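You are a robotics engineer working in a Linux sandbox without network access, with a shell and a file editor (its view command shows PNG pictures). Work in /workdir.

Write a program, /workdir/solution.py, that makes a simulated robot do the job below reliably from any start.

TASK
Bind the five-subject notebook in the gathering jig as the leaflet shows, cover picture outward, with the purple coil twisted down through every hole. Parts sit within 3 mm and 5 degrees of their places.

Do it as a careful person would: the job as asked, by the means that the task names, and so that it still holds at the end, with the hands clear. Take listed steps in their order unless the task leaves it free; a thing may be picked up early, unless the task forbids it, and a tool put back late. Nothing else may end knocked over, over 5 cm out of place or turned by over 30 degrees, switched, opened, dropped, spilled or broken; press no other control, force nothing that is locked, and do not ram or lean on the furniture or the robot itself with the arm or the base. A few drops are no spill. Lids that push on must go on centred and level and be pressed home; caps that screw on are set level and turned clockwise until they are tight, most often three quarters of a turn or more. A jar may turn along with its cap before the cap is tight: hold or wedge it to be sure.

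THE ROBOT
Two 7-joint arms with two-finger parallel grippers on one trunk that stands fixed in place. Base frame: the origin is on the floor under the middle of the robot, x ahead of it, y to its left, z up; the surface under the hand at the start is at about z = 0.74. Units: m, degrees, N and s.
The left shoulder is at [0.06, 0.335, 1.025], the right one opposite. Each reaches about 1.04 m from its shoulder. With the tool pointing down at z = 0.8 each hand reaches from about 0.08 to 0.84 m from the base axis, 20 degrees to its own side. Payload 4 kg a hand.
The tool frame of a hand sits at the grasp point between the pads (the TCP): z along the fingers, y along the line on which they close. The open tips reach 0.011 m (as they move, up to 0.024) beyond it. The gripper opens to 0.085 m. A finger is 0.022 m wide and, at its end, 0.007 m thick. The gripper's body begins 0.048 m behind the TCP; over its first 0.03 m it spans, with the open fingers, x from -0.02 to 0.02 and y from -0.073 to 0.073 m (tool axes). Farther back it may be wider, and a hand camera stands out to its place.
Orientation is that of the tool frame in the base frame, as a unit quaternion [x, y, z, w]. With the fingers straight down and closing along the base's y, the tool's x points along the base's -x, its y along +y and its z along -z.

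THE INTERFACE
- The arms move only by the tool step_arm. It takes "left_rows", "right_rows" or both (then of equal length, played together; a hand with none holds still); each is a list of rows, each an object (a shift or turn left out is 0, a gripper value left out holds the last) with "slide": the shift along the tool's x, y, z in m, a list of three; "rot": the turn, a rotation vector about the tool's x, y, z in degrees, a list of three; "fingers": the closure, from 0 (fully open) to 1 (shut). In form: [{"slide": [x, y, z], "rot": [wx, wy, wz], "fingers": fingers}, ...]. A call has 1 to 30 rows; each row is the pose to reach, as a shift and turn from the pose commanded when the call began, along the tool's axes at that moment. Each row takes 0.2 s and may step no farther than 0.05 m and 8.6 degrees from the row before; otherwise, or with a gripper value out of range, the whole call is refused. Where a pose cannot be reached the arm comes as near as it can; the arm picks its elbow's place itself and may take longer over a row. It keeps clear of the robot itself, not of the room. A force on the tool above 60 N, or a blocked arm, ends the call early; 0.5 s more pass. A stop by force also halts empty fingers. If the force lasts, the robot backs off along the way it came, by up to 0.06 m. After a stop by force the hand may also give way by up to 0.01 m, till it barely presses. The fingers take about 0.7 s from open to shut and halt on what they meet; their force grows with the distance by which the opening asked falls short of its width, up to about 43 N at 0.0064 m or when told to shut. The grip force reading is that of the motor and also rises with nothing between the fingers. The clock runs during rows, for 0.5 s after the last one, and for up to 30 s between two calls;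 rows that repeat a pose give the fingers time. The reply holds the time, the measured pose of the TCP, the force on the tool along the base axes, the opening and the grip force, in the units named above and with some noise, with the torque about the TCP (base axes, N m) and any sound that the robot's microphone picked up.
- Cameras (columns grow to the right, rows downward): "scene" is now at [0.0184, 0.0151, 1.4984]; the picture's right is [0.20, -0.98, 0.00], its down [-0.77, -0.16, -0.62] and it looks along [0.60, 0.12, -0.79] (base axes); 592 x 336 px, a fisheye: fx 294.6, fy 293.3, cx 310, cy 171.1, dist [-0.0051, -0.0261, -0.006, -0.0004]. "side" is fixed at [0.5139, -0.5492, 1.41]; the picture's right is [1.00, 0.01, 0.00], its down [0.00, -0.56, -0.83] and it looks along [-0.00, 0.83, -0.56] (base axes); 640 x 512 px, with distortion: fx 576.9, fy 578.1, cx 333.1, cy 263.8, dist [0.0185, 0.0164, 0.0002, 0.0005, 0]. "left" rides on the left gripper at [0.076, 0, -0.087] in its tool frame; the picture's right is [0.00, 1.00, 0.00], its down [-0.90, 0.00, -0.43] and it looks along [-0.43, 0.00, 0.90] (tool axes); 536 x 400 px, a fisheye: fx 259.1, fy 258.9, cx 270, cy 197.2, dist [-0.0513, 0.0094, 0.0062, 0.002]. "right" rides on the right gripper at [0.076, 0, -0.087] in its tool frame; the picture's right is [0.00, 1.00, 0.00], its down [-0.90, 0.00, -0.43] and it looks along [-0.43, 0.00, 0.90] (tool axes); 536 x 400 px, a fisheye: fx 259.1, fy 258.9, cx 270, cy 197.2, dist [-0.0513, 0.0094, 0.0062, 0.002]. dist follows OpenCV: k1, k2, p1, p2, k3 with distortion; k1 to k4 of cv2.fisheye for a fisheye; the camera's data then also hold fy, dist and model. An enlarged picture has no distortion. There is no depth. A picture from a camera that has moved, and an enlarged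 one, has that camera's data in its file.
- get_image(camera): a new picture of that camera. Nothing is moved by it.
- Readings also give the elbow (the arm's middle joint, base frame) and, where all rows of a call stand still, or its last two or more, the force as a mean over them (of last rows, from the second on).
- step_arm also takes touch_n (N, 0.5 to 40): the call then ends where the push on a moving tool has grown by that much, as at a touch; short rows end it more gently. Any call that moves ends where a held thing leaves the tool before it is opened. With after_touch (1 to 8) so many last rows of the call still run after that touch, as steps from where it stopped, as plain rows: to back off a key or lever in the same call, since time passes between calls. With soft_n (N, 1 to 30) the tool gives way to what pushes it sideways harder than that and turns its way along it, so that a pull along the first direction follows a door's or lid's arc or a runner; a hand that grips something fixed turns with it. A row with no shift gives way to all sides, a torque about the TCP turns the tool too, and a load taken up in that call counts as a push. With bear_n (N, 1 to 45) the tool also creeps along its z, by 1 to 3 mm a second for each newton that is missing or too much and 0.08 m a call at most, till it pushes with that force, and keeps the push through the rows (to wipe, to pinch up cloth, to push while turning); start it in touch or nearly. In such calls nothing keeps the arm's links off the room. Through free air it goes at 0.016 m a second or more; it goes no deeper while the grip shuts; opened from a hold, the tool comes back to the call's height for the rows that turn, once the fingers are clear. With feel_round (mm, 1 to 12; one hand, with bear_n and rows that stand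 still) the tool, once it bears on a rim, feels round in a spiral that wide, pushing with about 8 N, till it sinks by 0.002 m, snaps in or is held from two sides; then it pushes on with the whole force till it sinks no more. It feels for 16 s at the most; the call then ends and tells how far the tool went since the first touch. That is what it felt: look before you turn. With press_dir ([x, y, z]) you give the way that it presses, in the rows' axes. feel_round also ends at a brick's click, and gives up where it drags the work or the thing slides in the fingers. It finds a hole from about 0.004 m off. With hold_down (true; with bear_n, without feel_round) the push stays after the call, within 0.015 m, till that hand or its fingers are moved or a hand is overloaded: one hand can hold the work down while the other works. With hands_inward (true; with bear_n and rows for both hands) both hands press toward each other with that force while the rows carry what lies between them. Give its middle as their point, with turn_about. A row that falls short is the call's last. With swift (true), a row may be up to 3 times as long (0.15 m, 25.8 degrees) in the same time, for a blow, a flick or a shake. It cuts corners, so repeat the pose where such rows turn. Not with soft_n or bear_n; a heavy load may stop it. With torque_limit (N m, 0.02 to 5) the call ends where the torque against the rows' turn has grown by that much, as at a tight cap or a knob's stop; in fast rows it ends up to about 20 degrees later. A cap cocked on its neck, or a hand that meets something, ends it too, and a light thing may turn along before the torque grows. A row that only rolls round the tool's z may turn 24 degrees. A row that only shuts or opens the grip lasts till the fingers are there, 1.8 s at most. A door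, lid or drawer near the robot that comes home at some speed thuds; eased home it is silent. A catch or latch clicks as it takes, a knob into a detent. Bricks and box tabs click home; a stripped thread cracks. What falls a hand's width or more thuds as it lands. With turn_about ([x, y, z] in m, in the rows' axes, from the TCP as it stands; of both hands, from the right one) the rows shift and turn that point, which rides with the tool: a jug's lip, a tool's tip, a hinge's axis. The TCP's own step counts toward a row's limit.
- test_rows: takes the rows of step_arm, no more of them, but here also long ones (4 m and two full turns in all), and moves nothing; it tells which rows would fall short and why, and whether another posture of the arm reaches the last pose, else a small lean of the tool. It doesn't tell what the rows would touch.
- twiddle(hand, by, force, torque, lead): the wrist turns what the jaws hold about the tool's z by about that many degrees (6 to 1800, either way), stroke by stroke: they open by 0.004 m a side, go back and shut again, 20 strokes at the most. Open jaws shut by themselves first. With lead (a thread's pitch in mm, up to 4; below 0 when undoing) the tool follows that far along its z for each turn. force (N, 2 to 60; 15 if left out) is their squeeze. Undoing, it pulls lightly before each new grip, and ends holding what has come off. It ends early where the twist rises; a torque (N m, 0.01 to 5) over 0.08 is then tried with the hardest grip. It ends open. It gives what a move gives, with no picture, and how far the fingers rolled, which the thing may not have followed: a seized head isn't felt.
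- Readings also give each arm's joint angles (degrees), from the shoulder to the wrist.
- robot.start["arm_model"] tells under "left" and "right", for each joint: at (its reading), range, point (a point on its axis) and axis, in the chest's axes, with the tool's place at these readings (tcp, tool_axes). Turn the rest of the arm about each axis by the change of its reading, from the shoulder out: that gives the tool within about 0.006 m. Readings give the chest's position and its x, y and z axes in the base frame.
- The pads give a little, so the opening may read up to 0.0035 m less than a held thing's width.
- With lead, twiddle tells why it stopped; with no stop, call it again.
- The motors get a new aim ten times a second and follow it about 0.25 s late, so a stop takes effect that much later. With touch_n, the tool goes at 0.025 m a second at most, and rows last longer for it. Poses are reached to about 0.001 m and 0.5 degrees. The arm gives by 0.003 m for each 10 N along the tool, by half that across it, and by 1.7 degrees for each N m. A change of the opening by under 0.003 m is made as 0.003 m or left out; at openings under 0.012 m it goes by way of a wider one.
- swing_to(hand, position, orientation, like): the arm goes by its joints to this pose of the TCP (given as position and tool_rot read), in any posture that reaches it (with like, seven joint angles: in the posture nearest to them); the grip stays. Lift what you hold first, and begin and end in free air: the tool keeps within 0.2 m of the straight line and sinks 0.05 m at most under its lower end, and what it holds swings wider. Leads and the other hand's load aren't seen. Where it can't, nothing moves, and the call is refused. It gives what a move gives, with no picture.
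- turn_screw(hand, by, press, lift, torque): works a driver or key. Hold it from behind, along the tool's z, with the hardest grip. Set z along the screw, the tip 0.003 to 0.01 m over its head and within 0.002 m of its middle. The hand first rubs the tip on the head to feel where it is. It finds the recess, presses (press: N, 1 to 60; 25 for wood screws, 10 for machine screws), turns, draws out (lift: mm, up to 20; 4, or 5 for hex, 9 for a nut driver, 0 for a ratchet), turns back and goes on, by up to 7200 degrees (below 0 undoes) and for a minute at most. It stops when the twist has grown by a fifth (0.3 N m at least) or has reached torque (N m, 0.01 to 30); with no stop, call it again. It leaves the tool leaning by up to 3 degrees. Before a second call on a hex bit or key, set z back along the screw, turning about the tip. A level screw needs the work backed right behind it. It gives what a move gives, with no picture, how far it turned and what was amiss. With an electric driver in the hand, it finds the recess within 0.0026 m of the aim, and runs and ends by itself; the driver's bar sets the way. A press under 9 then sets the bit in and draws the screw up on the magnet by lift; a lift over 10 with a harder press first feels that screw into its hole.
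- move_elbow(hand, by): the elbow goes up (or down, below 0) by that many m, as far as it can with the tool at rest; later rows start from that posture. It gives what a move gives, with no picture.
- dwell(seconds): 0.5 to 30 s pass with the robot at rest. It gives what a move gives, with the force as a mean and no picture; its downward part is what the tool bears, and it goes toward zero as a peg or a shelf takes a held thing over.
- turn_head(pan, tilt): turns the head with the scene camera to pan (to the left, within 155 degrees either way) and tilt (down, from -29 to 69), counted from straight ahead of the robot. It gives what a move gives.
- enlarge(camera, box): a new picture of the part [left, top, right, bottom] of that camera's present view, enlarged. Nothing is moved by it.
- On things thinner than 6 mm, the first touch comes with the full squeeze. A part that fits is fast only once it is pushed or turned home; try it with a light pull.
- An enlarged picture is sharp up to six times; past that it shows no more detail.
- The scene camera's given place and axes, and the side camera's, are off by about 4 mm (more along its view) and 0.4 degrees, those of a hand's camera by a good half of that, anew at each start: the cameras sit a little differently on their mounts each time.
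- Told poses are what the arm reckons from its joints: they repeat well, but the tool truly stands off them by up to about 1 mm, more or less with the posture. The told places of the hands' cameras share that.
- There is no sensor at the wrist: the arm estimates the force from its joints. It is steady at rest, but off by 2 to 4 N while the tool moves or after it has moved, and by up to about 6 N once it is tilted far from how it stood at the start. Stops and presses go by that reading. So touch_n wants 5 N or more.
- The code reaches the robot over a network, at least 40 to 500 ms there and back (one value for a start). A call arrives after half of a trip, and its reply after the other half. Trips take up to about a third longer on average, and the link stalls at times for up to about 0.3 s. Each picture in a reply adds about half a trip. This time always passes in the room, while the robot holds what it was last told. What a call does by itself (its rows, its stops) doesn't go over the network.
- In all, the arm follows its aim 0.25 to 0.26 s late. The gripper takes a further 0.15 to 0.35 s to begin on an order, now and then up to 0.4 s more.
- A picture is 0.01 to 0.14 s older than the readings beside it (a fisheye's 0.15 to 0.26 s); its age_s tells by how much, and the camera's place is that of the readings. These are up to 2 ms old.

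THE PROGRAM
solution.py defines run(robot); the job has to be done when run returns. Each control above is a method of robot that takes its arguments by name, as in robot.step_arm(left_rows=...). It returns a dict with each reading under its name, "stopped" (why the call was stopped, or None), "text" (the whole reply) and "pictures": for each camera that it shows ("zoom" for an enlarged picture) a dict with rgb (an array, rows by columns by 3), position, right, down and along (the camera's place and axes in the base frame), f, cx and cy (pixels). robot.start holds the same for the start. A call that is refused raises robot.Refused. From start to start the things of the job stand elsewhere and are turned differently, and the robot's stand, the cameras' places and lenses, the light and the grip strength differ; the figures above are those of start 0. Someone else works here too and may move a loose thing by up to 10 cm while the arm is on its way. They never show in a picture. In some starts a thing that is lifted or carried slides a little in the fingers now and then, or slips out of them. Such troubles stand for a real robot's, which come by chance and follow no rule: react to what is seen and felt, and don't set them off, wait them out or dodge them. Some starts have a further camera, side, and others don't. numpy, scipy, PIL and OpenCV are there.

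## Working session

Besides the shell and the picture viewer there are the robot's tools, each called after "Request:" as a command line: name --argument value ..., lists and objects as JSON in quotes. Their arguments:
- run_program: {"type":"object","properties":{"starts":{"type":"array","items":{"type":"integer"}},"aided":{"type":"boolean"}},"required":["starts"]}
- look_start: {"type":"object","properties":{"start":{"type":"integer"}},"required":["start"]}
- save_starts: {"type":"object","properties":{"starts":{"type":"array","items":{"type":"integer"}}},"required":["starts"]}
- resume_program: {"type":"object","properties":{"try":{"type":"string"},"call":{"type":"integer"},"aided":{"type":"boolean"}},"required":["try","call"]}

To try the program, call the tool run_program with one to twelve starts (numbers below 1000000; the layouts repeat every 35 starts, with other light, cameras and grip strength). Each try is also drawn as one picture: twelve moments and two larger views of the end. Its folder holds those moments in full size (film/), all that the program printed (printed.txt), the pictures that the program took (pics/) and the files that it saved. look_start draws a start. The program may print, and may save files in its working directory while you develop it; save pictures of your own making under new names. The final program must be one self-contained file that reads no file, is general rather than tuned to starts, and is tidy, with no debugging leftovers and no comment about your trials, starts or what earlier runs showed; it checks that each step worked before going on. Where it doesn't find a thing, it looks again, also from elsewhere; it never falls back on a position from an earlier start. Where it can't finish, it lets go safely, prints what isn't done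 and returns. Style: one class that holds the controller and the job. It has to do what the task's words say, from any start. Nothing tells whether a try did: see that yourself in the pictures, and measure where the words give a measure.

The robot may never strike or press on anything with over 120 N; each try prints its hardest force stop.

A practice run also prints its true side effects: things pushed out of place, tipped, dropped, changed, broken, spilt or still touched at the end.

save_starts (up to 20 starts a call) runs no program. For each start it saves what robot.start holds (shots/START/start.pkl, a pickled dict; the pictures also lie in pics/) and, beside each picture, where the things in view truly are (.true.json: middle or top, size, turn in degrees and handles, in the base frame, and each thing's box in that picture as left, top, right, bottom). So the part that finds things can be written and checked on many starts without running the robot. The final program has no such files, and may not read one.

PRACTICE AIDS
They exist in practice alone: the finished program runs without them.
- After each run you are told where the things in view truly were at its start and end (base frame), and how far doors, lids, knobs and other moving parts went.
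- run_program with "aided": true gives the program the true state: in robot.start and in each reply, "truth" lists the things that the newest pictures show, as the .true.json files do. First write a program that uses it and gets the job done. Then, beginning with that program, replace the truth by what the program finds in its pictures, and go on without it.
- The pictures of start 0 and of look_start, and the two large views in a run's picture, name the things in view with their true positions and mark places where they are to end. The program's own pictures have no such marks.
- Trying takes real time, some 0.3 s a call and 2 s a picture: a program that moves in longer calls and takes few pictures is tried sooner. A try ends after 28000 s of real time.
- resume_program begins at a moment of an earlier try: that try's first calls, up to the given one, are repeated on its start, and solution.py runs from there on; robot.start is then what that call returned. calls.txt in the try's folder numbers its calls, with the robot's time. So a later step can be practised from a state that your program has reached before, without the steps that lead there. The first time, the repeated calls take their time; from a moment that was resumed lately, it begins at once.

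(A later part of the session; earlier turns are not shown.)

```bash
cd /workdir; ls; ls src; wc -l src/*.py; cat mk.sh
```

```text
mk.sh
pics
runs
shots
solution.py
src
start0
tools
v
10_head.py
20_vision.py
30_robot.py
40_survey.py
50_gather.py
52_recover.py
55_coil.py
60_thread.py
70_run.py
dev.py
x1.py
x10.py
x11.py
x12.py
x2.py
x3.py
x4.py
x5.py
x6.py
x7.py
x8.py
x9.py
y1.py
y2.py
y3.py
y4.py
y5.py
z1.py
z2.py
z3.py
   252 src/10_head.py
   290 src/20_vision.py
   346 src/30_robot.py
   155 src/40_survey.py
   252 src/50_gather.py
   138 src/52_recover.py
   125 src/55_coil.py
   214 src/60_thread.py
    34 src/70_run.py
    74 src/dev.py
    18 src/x1.py
    18 src/x10.py
    38 src/x11.py
    13 src/x12.py
    26 src/x2.py
    28 src/x3.py
    12 src/x4.py
    26 src/x5.py
    10 src/x6.py
    24 src/x7.py
    12 src/x8.py
    22 src/x9.py
     9 src/y1.py
    15 src/y2.py
    10 src/y3.py
    23 src/y4.py
    23 src/y5.py
     6 src/z1.py
    14 src/z2.py
    36 src/z3.py
  2263 total
#!/bin/bash
cd /workdir/src; cat [0-9]*.py dev.py "$@" > ../solution.py; python3 -c "import ast;ast.parse(open('../solution.py').read())"; date
```

```bash
cd /workdir; cat src/10_head.py src/20_vision.py
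```

```text
"""Gathers the five-subject notebook in its jig and twists the coil down through the holes.

Poses are 4 x 4 matrices in the base frame; lengths are in metres, angles in degrees. The frames
of the jig, the racks and the sheets have x toward their back, y to their left and z up.
"""
import itertools

import cv2
import numpy as np
from scipy.optimize import linear_sum_assignment
from scipy.spatial import ConvexHull
from scipy.spatial.distance import cdist
from scipy.spatial.transform import Rotation

HANDS = ("left", "right")
inv = np.linalg.inv


# ---------------------------------------------------------------- geometry

def shift(x=0.0, y=0.0, z=0.0):
    matrix = np.eye(4)
    matrix[:3, 3] = x, y, z
    return matrix


def twist(vector):
    """The pose given by a shift and a rotation vector (radians)."""
    matrix = shift(*vector[:3])
    matrix[:3, :3] = cv2.Rodrigues(np.array(vector[3:], float))[0]
    return matrix


def untwist(matrix):
    return np.r_[matrix[:3, 3], Rotation.from_matrix(matrix[:3, :3]).as_rotvec()]


def turn(x=0.0, y=0.0, z=0.0):
    return twist(np.radians([0, 0, 0, x, y, z]))


def frame(origin, x_axis, z_axis):
    """The pose at origin with that z axis and its x axis as near as may be to x_axis."""
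    z = np.array(z_axis, float) / np.linalg.norm(z_axis)
    y = np.cross(z, x_axis)
    y /= np.linalg.norm(y)
    matrix = shift(*origin)
    matrix[:3, :3] = np.stack([np.cross(y, z), y, z], 1)
    return matrix


def moved(matrix, points):
    return np.asarray(points) @ matrix[:3, :3].T + matrix[:3, 3]


def apart(a, b):
    """The distance and the angle between two poses."""
    gap = untwist(inv(a) @ b)
    return np.linalg.norm(gap[:3]), np.degrees(np.linalg.norm(gap[3:]))


def between(start, goals, step, angle):
    """Poses from start through all goals, at most that step and that angle apart."""
    poses = []
    for goal in goals:
        distance, turned = apart(start, goal)
        count = int(max(distance / step, turned / angle)) + 1
        gap = untwist(inv(start) @ goal)
        poses += [start @ twist(gap * (i + 1) / count) for i in range(count)]
        start = goal
    return poses


def prism(profile, y0, y1, place=np.eye(4)):
    """The corners of a convex (x, z) profile drawn out along y."""
    return moved(place, [(x, y, z) for y in (y0, y1) for x, z in profile])


def box(x0, x1, y0, y1, z0, z1, place=np.eye(4)):
    return prism([(x0, z0), (x1, z0), (x1, z1), (x0, z1)], y0, y1, place)


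def planes_of(corners):
    return np.unique(np.round(ConvexHull(corners).equations, 7), axis=0)


def circle(radius, count, place):
    angles = np.linspace(0, 2 * np.pi, count + 1)
    return moved(place, np.stack([np.cos(angles), np.sin(angles), 0 * angles], 1) * radius)


def shape(prisms, markings=(), spacing=0.003):
    """Points along the edges of some prisms and along marked lines, with their tangents, the
    normals of the two faces that meet at each, and the prisms as solids."""
    points, tangents, faces, solids = [], [], [], []

    def sample(a, b, normals):
        length = np.linalg.norm(b - a)
        count = max(1, int(length / spacing))
        points.extend(a + (b - a) * (i + 0.5) / count for i in range(count))
        tangents.extend([(b - a) / length] * count)
        faces.extend([normals] * count)

    for corners in prisms:
        planes = planes_of(corners)
        solids.append(planes)
        n = len(corners) // 2
        for i in range(n):
            j = (i + 1) % n
            for a, b in corners[[(i, j), (n + i, n + j), (i, n + i)], :]:
                nearest = np.argsort(np.abs(planes @ np.r_[(a + b) / 2, 1]))
                sample(a, b, planes[nearest[:2], :3])
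    for line in markings:
        for a, b in zip(line, line[1:]):
            sample(a, b, np.zeros((2, 3)))
    return {"points": np.array(points), "tangents": np.array(tangents), "faces": np.array(faces),
            "solids": solids, "wire": False}


def joined(*parts):
    """One shape made of several, each given with its pose."""
    return {"points": np.concatenate([moved(pose, part["points"]) for part, pose in parts]),
            "tangents": np.concatenate([part["tangents"] @ pose[:3, :3].T for part, pose in parts]),
            "faces": np.concatenate([part["faces"] @ pose[:3, :3].T for part, pose in parts]),
            "solids": [planes @ inv(pose) for part, pose in parts for planes in part["solids"]],
            "wire": False}


def blocked(points, eye, solids):
    """Which points have one of the solids between them and the eye."""
    hidden = np.zeros(len(points), bool)
    for planes in solids:
        depth = points @ planes[:, :3].T + planes[:, 3] + 0.0003
        slope = (eye - points) @ planes[:, :3].T
        reach = -depth / np.where(slope == 0, 1e-12, slope)
        enters = np.where(slope < 0, reach, 0).max(1).clip(0)
        leaves = np.where(slope >= 0, reach, 1).min(1).clip(None, 1)
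        hidden |= enters < leaves
    return hidden


# ---------------------------------------------------------------- the things of the job

TABLE = 0.74
LEAN = 10.0                        # the pocket of the jig and the slots of the racks lean back
WIDTH, HEIGHT = 0.105, 0.148       # of every sheet
HOLE_Y, TOP_HOLE, HOLES = 0.0447, 0.1410, 15
PITCH, COIL_RADIUS, TURNS = 0.00967, 0.01395, 17.5
COIL_LENGTH = PITCH * TURNS
THICKNESS = {"back board": 0.0018, "green": 0.0024, "blue": 0.0024, "pink": 0.0024,
             "yellow": 0.0024, "white": 0.0024, "cover": 0.0018}
ORDER = tuple(THICKNESS)           # as the leaflet shows them, from the back to the front
STACK = sum(THICKNESS.values())
COLOURS = {"back board": (-0.12, 0.12, 0.13), "green": (-0.17, 0.01, -0.51),     # as tones, less
           "blue": (0.16, -0.5, 0.14), "pink": (0.02, 0.2, 0.65),                # their mean
           "yellow": (0.06, 0.77, -0.45), "white": (0.36, -0.05, 0.2),
           "cover": (-0.32, -0.55, -0.16), "wood": (-0.2, 0.37, 0.1)}

TILTED = turn(y=LEAN)
POCKET = TILTED @ shift(-0.005, -0.0031, 0.030)      # middle of the back wall's foot, for a sheet
POCKET_DEPTH, FRONT_WALL, PAD = 0.0173, 0.0593, -0.013
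SPINE = shift(-STACK / 2, HOLE_Y + 0.0126, 0)        # the axis of the bound coil, in the pocket
COVER_PLACE = inv(SPINE) @ shift(THICKNESS["cover"] - STACK)         # as seen from that axis
FINISH = -16 * 360                 # the phase of the coil's tip once it is through every hole
COIL_GRIP = 0.027                  # the opening asked of fingers that hold the coil
LIFTS = ((-0.01, 0.05, 0.025), (0, 0, 0.012))        # the way of the coil to the top of the spine
TIP = 0.024                        # how far the shut fingers reach beyond the TCP
BITE = 0.018                       # how far the fingers reach over the top edge of a sheet
SLOTS = {"left": (-0.021, 0.041, 0.103), "right": (-0.083, -0.021, 0.041, 0.103)}
PEG = shift(-0.097, 0, 0.0128)                       # the coil's foot, in the left rack


def slot_place(slot):
    """Where a sheet stands in a rack."""
    return shift(slot, 0, 0.089) @ TILTED @ shift(0.001, 0, -HEIGHT / 2)


def edge_grasp(name, lean, camera_side, edge=0, along=0.0, pitch=0):
    """The tool pose, in a sheet's axes, that grips its top edge or the one that many degrees round,
    that far along it. The hand leans in the sheet's plane and is pitched out of it."""
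    half = (WIDTH if edge % 180 else HEIGHT) / 2
    return (shift(-THICKNESS[name] / 2, 0, HEIGHT / 2) @ turn(x=edge) @ shift(0, along, half - BITE)
            @ turn(x=-lean) @ turn(y=pitch) @ frame((0, 0, TIP), (0, camera_side, 0), (0, 0, -1)))


def jig_shape():
    fence = [(-0.06, 0.03), (-0.0556, 0.03), (-0.0556, 0.0995), (-0.0584, 0.1044), (-0.06, 0.1044)]
    front = [(-0.0284, 0.03), (-0.0223, 0.03), (-0.0223, 0.0809), (-0.0263, 0.0893),
             (-0.0284, 0.0893)]
    prisms = [box(-0.0547, 0.0547, -0.087, 0.087, 0, 0.006),
              box(-0.005, 0.0007, -0.06, 0.0277, 0.03, 0.1339, TILTED),
              prism(front, -0.06, 0.0277, TILTED),
              box(-0.0284, 0.0007, -0.06, 0.0338, 0.0242, 0.03, TILTED),
              prism(fence, 0.005, 0.0224, TILTED @ turn(z=90)),
              box(-0.0317, 0.0057, 0.0342, 0.0738, 0.014, 0.017, TILTED)]
    label = np.array([(-0.0508, -0.0473), (-0.0347, -0.0473), (-0.0347, 0.0426),
                      (-0.0508, 0.0426), (-0.0508, -0.0473)])
    screws = [circle(0.0046, 8, shift(x, y, 0.0065))
              for x in (-0.045, 0.045) for y in (-0.0777, 0.0777)]
    return shape(prisms, [np.c_[label, [0.0063] * 5]] + screws)


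def sheet_shape(thickness):
    """A sheet, or a stack of them, whose origin is the middle of its lower back edge."""
    holes = [circle(0.0025, 6, shift(-thickness, HOLE_Y, TOP_HOLE - i * PITCH) @ turn(y=90))
             for i in range(HOLES)]
    return shape([box(-thickness, 0, -WIDTH / 2, WIDTH / 2, 0, HEIGHT)], holes)


def lip(slot):
    """The solid that hides the foot of a sheet in a rack."""
    return planes_of(box(-0.012, 0.004, -0.06, 0.06, -0.004, 0.014, slot_place(slot)))


def walls(side):
    """The place and the bounds of each wall and lip of a rack."""
    return [(slot_place(slot), (x, 0.006, -0.056, 0.056, -0.004, z))
            for slot in SLOTS[side] for x, z in ((0, 0.044), (-0.012, 0.014))]


def rack_shape(slots):
    """A rack with sheets in these slots."""
    rack = joined((shape([box(-0.125, 0.125, -0.06, 0.06, 0, 0.012)]), np.eye(4)),
                  *[(sheet_shape(0.002), slot_place(slot)) for slot in slots])
    rack["solids"] += [lip(slot) for slot in slots]
    return rack


def helix(turns):
    """Points and tangents of the coil's wire; its lower tip lies on the x axis."""
    angle = 2 * np.pi * np.asarray(turns, float)
    cos, sin = COIL_RADIUS * np.cos(angle), COIL_RADIUS * np.sin(angle)
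    tangents = np.stack([-sin, cos, 0 * angle + PITCH / (2 * np.pi)], 1)
    return (np.stack([cos, sin, PITCH * angle / (2 * np.pi)], 1),
            tangents / np.linalg.norm(tangents, axis=1, keepdims=True))


def coil_shape():
    points, tangents = helix(np.arange(0.05, TURNS, 0.05))
    return {"points": points, "tangents": tangents, "solids": [], "wire": True}


def track(phase):
    """The coil's pose on the spine once its tip has gone round to that angle; clockwise is down,
    and at -90 the tip is in the middle of the top hole."""
    return shift(z=TOP_HOLE + (phase + 90) / 360 * PITCH) @ turn(z=phase)


JIG, COIL = jig_shape(), coil_shape()
SHEETS = {name: sheet_shape(thickness) for name, thickness in THICKNESS.items()}
BOOK = joined((JIG, inv(POCKET @ SPINE)), (sheet_shape(STACK - 0.0025), inv(SPINE)),
              (SHEETS["cover"], COVER_PLACE))        # the filled jig, as seen from the coil's axis


# ---------------------------------------------------------------- pictures

WIRE_TONE = np.array([-0.5, 0, 1])           # the coil's wire is dark and purple


def pixels(shot, points):
    """Where points given in the camera's axes fall in its picture."""
    x, y, z = np.moveaxis(points, -1, 0)
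    if shot.get("model") == "fisheye":
        radius = np.hypot(x, y) + 1e-9
        angle = np.arctan2(radius, z)
        scale = angle * np.polyval(np.r_[shot["dist"][::-1], 1], angle * angle) / radius
    else:
        scale = 1 / np.maximum(z, 1e-3)
    return np.stack([shot["f"] * x * scale + shot["cx"],
                     shot.get("fy", shot["f"]) * y * scale + shot["cy"]], -1)


def sampled(image, where):
    where = where.astype(np.float32)
    return cv2.remap(image, where[..., 0], where[..., 1], cv2.INTER_LINEAR,
                     borderMode=cv2.BORDER_REPLICATE)


def tones(rgb):
    """Brightness, red over blue, and red and blue over green, as logarithms."""
    red, green, blue = np.moveaxis(np.log(cv2.GaussianBlur(np.float32(rgb), (0, 0), 0.8) + 20), 2, 0)
    return np.dstack([(red + green + blue) / 3, red - blue, red + blue - 2 * green])


def profiles(shot, centres, normals, offsets):
    """The tones across lines in a picture, averaged a little along them."""
    across = centres[:, None] + offsets[:, None] * normals[:, None]
    along = (normals[:, ::-1] * [1, -1])[:, None]
    return sum(sampled(shot["tones"], across + k * along) for k in (-2, -1, 0, 1, 2)) / 5


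def find_marks(shot, centres, normals, reach, wire):
    """How far along each normal the clearest edge lies, and how clear it is (0 to 1). With wire,
    a width in pixels, it looks for a purple line instead."""
    side = max(3, round(2 * wire)) if wire else 1
    count = int(2 * reach) + side + 2
    offsets = np.arange(-count, count + 1) / 2
    tone = profiles(shot, centres, normals, offsets)
    if wire:
        purple = cv2.GaussianBlur(np.float32(tone @ WIRE_TONE), (0, 1), wire / 2)
        strength = purple[:, side:-side] - (purple[:, :-2 * side] + purple[:, 2 * side:]) / 2
    else:
        strength = np.linalg.norm((tone[:, 2:] - tone[:, :-2]) * [1.5, 1.5, 1.0], axis=2)
    offsets = offsets[side + 1:-side - 1]
    before, middle, after = strength[:, :-2], strength[:, 1:-1], strength[:, 2:]
    score = middle * np.exp(-(offsets / reach) ** 2) * ((middle > before) & (middle >= after))
    best = np.arange(len(centres)), score.argmax(1)
    bend = np.minimum(before[best] - 2 * middle[best] + after[best], -1e-9)
    found = offsets[best[1]] + np.clip((before[best] - after[best]) / (4 * bend), -0.5, 0.5)
    return found, np.clip((middle[best] - 0.04) / 0.16, 0, 1) * (score[best] > 0)


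def body(form, pose, give=(0, 0, 0, 0, 0, 0)):
    """A shape at a pose, which a fit may change by about give (mm and degrees, in its axes)."""
    return dict(form, pose=pose, give=np.r_[np.array(give[:3]) / 1000, np.radians(give[3:])])


def shaded(points, eye, balls):
    """Which points have one of the balls between them and the eye."""
    lengths = np.linalg.norm(points - eye, axis=1, keepdims=True)
    centres = balls[:, :3] - eye
    abreast = (points - eye) / lengths @ centres.T
    nearest = abreast.clip(0, lengths)
    return ((centres ** 2).sum(1) + nearest * (nearest - 2 * abreast) < balls[:, 3] ** 2).any(1)


def in_view(shot, eye, thing, others, outline=False):
    """The points of a body that a camera at eye sees: their numbers, their pixels, the normals
    of their lines in the picture and the pixels to a metre there."""
    local = inv(eye) @ thing["pose"]
    points = moved(local, thing["points"])
    centres = pixels(shot, points)
    along = pixels(shot, moved(local, thing["points"] + 1e-4 * thing["tangents"])) - centres
    length = np.linalg.norm(along, axis=1) + 1e-12
    scale = shot["f"] / np.maximum(points[:, 2], 1e-3)
    size = np.array(shot["rgb"].shape[1::-1])
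    seen = (length > 3e-5 * scale) & (centres > 5).all(1) & (centres < size - 6).all(1)
    if outline and not thing["wire"]:
        sight = thing["points"] - inv(local)[:3, 3]
        seen &= np.einsum("nfi,ni->nf", thing["faces"], sight).prod(1) < 0
    seen &= ~shaded(moved(thing["pose"], thing["points"]), eye[:3, 3], shot["arms"])
    for other in list(others) + shot["screens"]:
        into = inv(other["pose"])
        seen[seen] = ~blocked(moved(into @ thing["pose"], thing["points"][seen]),
                              moved(into, eye[:3, 3]), other["solids"])
    normals = along[:, ::-1] * [-1, 1] / length[:, None]
    return np.flatnonzero(seen), centres[seen], normals[seen], scale[seen]


def fit(shots, things, reaches, screens=(), mounts=None):
    """Moves the bodies, and the cameras by their give, till the bodies' edges lie on those in
    the pictures. reaches (mm) tells how far edges are looked for, round by round; screens only
    hide things. With mounts, a give for each camera, their shared errors are fitted and returned.
    Each body gets its new pose and, as support, the share of its points that met an edge."""
    mounts = mounts or {}
    gives = [item["give"] for item in things + shots] + list(mounts.values())
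    prior = 1 / np.maximum(np.concatenate(gives), 1e-8) ** 2
    change = np.zeros((len(gives), 6))
    starts = [thing["pose"] for thing in things]
    slots = [[len(things) + i] + [len(things) + len(shots) + k
                                  for k, name in enumerate(mounts) if name == shot["camera"]]
             for i, shot in enumerate(shots)]

    def eye(i):
        return shots[i]["eye"] @ twist(change[slots[i]].sum(0))

    for reach in reaches:
        marks, met = [], np.zeros((len(things), 2))
        for (i, shot), (j, thing) in itertools.product(enumerate(shots), enumerate(things)):
            seen, centres, normals, scale = in_view(shot, eye(i), thing, things + list(screens),
                                                    outline=reach > 1.2)
            if len(seen) < 4:
                continue
            per_mm = np.median(scale) / 1000
            found, clear = find_marks(shot, centres, normals, max(1.5, reach * per_mm),
                                      1.4 * per_mm * thing["wire"])
            marks.append((i, j, thing["points"][seen], normals, centres + normals * found[:, None],
                          scale, clear / (1 + 1 / per_mm) ** 2))
            met[j] += np.sum((clear > 0.05) & (np.abs(found) < 0.6 + 0.3 * per_mm)), len(seen)
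        for _ in range(3):
            normal, slope = np.diag(prior), prior * change.ravel()
            for i, j, points, normals, targets, scale, weight in marks:
                local = inv(eye(i)) @ things[j]["pose"]
                at = moved(local, points)
                error = ((pixels(shots[i], at) - targets) * normals).sum(1) / scale
                push = np.c_[normals, -(normals * at[:, :2]).sum(1) / at[:, 2]]
                own = push @ local[:3, :3]
                rates = np.zeros((len(points),) + change.shape)
                rates[:, j] = np.c_[own, np.cross(points, own)]
                rates[:, slots[i]] = -np.c_[push, np.cross(at, push)][:, None]
                rates = rates.reshape(len(points), -1)
                weight = weight / (1 + (error / (0.0003 * reach)) ** 2) / (0.0006 * reach) ** 2
                normal += rates.T @ (rates * weight[:, None])
                slope += rates.T @ (error * weight)
            change -= np.linalg.solve(normal, slope).reshape(change.shape)
            for thing, start, step in zip(things, starts, change):
                thing["pose"] = start @ twist(step)
    for thing, (hits, count) in zip(things, met):
        thing["support"] = hits / max(count, 30)
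    for i, shot in enumerate(shots):
        shot["eye"] = eye(i)
    return dict(zip(mounts, map(twist, change[len(things) + len(shots):])))


def best_fit(shots, things, screens=(), reaches=(4, 3, 2, 1.2, 0.8)):
    """Fits each of several guesses by itself and gives them, the best supported first."""
    for thing in things:
        fit([dict(shot) for shot in shots], [thing], reaches, screens)
    return sorted(things, key=lambda thing: -thing["support"])


def agreement(shot, thing, offsets, outline=False):
    """How well the edges of a body run along those of a picture, for each of many shifts of it."""
    across, down = (cv2.Sobel(shot["tones"], cv2.CV_32F, *way, scale=1 / 8) for way in ((1, 0), (0, 1)))
    grain = np.dstack([(across ** 2 - down ** 2).sum(2), 2 * (across * down).sum(2)])
    grain /= (across ** 2 + down ** 2).sum(2, keepdims=True) + 0.03 ** 2
    grain = cv2.GaussianBlur(grain, (0, 0), 1.0)
    seen, _, normals, _ = in_view(shot, shot["eye"], thing, [thing], outline)
    if len(seen) < 30:
        return np.zeros(len(offsets))
    every = 3 if outline else 1
    (x, y), into = normals[::every].T, inv(shot["eye"])
    points = moved(into @ thing["pose"], thing["points"][seen[::every]]) + (offsets @ into[:3, :3].T)[:, None]
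    return (sampled(grain, pixels(shot, points)) * np.c_[x * x - y * y, 2 * x * y]).sum(2).mean(1)


def lattice(step, *spans):
    """All shifts in such steps that are within these spans along x, y and z."""
    return step * np.array(list(itertools.product(
        *[range(-round(span / step), round(span / step) + 1) for span in spans])))


def search(shot, form, middle, span, yaws, avoid=None):
    """Tries a shape all over the table within span of the middle, at these yaws, and gives the
    pose at which its outline runs best along the picture's edges. It stays 0.1 m from avoid."""
    middle, offsets = np.r_[middle[:2], TABLE], lattice(0.004, span, span, 0)
    if avoid is not None:
        offsets = offsets[np.linalg.norm(middle + offsets - avoid, axis=1) > 0.1]
    scores = np.array([agreement(shot, body(form, shift(*middle) @ turn(z=yaw)), offsets, outline=True)
                       for yaw in yaws])
    yaw, spot = np.unravel_index(scores.argmax(), scores.shape)
    return scores.max(), shift(*middle + offsets[spot]) @ turn(z=yaws[yaw])


def colour_of(shot, pose):
    """The tones of the upper part of a sheet's face, or None where an arm hides it."""
    face = moved(pose, [(0, y, z) for y in np.linspace(-0.04, 0.03, 8)
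                        for z in np.linspace(0.108, 0.138, 6)])
    face = face[~shaded(face, shot["eye"][:3, 3], shot["arms"])]
    if len(face) < 8:
        return None
    return np.median(sampled(shot["tones"], pixels(shot, moved(inv(shot["eye"]), face[None]))), (0, 1))


def tip_lag(shot, pose, screens):
    """By how many degrees the tip of the coil is behind where that pose has it. The wire is told
    by how it looks two turns on; where it is hidden or runs by a later turn, nothing is told."""
    turns = np.arange(-1, 3, 0.01)
    points, tangents = helix(turns)
    wire = dict(COIL, pose=pose, points=points, tangents=tangents)
    seen, centres, normals, scale = in_view(shot, shot["eye"], wire, screens)
    if not len(seen):
        return 0
    width = max(1.5, 0.0014 * np.median(scale))
    purple = profiles(shot, centres, normals, np.array([-width, 0, width])) @ WIRE_TONE
    on, beside = np.full((2, len(turns)), np.nan)
    on[seen], beside[seen] = purple[:, 1], purple[:, ::2].mean(1)
    crowded = (cdist(centres, centres) < 1.5 * width) & (turns[seen] > turns[seen, None] + 0.1)
    beside[seen[crowded.any(1)]] = np.nan
    (turns, _), (on, later), (beside, _) = (np.split(row, 2) for row in (turns, on, beside))
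    usual = (later - beside).clip(0, 0.4)
    score = np.cumsum(np.nan_to_num(usual / 2 - (on - beside).clip(0, usual))) - 2 * np.abs(turns)
    return 360 * min(turns[score > score.max() - 0.3], key=abs)


def tail_lag(shot, pose):
    """The same, more finely, for the coil's upper end where it stands free before the wall."""
    angles = np.arange(-60, 60, 0.5)
    where = pixels(shot, moved(inv(shot["eye"]) @ pose, helix(TURNS + angles / 360)[0][None]))
    purple = sampled(shot["tones"], where)[0, :, 2]
    on, off = np.median(purple[:30]), np.median(purple[-30:])
    if on - off < 0.15:
        return 0
    return angles[np.cumsum(purple - (on + off) / 2).argmax()] - 2.3     # less the rim of its end


def likeness(shot, names):
    """Where a picture has the colour of one of these sheets, and where that of the wood."""
    table = lattice(0.01, 0.15, 0.28, 0) + (0.58, 0.17, TABLE)
    table = pixels(shot, moved(inv(shot["eye"]), table))
    table = table[((table > 20) & (table < np.array(shot["rgb"].shape[1::-1]) - 20)).all(1)]
    tone = shot["tones"] - np.median(sampled(shot["tones"], table[None]), (0, 1)) + COLOURS["wood"]
    gaps = np.array([np.linalg.norm((tone - colour) * (0.45, 1, 1), axis=2)
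                     for colour in COLOURS.values()])
    nearest = np.where(gaps.min(0) < 0.3, np.array(list(COLOURS))[gaps.argmin(0)], "")
    return cv2.GaussianBlur(np.float32(np.dstack([np.isin(nearest, names), nearest == "wood"])),
                            (0, 0), 3)


def hunt(shots, names, middle, others):
    """The pose in which a sheet that lies anyhow near middle, but not at one of the other points,
    best covers the patches of these colours. The best of many guesses are varied, round by round."""
    grid = lattice(1 / 7, 0, 4 / 7, 4 / 7)
    inside = np.abs(grid).max(1) < 0.5
    patches, chance = [likeness(shot, names) for shot in shots], np.random.default_rng(0)
    centres = middle + chance.normal(size=(9000, 3)) * (0.08, 0.06, 0.025)
    spins = Rotation.from_euler("xyz", chance.normal(size=(9000, 3)) * (0.15, 3, 0.4)).as_matrix()
    for spread in 0.8 ** np.arange(12):
        points = centres[:, None] + (grid * (0, WIDTH, HEIGHT)) @ spins.transpose(0, 2, 1)
        scores = -4 * ((centres - middle) ** 2).sum(1) - (cdist(centres, others).min(1) < 0.02)
        scores -= points[:, inside, 2].min(1) < TABLE - 0.005
        for shot, patch in zip(shots, patches):
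            sheet, wood = sampled(patch, pixels(shot, moved(inv(shot["eye"]), points))).T
            sight = centres - shot["eye"][:3, 3]
            facing = np.abs((sight * spins[:, :, 0]).sum(1)) / np.linalg.norm(sight, axis=1)
            scores += facing * np.where(inside[:, None], sheet - 0.2 - 0.8 * wood, -1.5 * sheet).mean(0)
        best = np.repeat(np.argsort(-scores)[:60], 25)
        steps = chance.normal(size=(len(best), 6)) * spread
        steps[::25] = 0
        centres = centres[best] + 0.015 * steps[:, :3]
        spins = Rotation.from_rotvec(0.2 * steps[:, 3:]).as_matrix() @ spins[best]
    return frame(centres[0], spins[0, :, 0], spins[0, :, 2]) @ shift(z=-HEIGHT / 2)


def marks(shot, name, pose):
    """How well a sheet's holes, and how well its face, suit that pose. Either face of a section has
    its margin line on the viewer's left; of the cover, only the front is coloured."""
    sight = moved(inv(pose), shot["eye"][:3, 3]) - (0, 0, HEIGHT / 2)
    facing = -sight[0] / np.linalg.norm(sight)

    def face(image, ys, zs):
        grid = [[(-THICKNESS[name] * (facing > 0), y, z) for z in zs] for y in ys]
        return sampled(image, pixels(shot, moved(inv(shot["eye"]) @ pose, grid)))

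    heights = HEIGHT / 2 + PITCH * np.arange(-7, 7, 0.5)
    row = face(shot["tones"], [HOLE_Y], heights)[0, :, 0]
    holes = abs(facing) * np.clip(row[1::2] - row[::2], -0.3, 0.3).mean()
    if name == "cover":
        return holes, facing * (face(likeness(shot, [name]), (-0.03, 0.03), heights)[..., 0].mean() - 0.2)
    strip = face(shot["tones"], np.sign(facing) * np.arange(0.028, 0.037, 0.0005), heights)
    line = np.median(strip[3:-3] - (strip[:-6] + strip[6:]) / 2, axis=1)
    return holes, abs(facing) * np.linalg.norm(line, axis=1).max()
```

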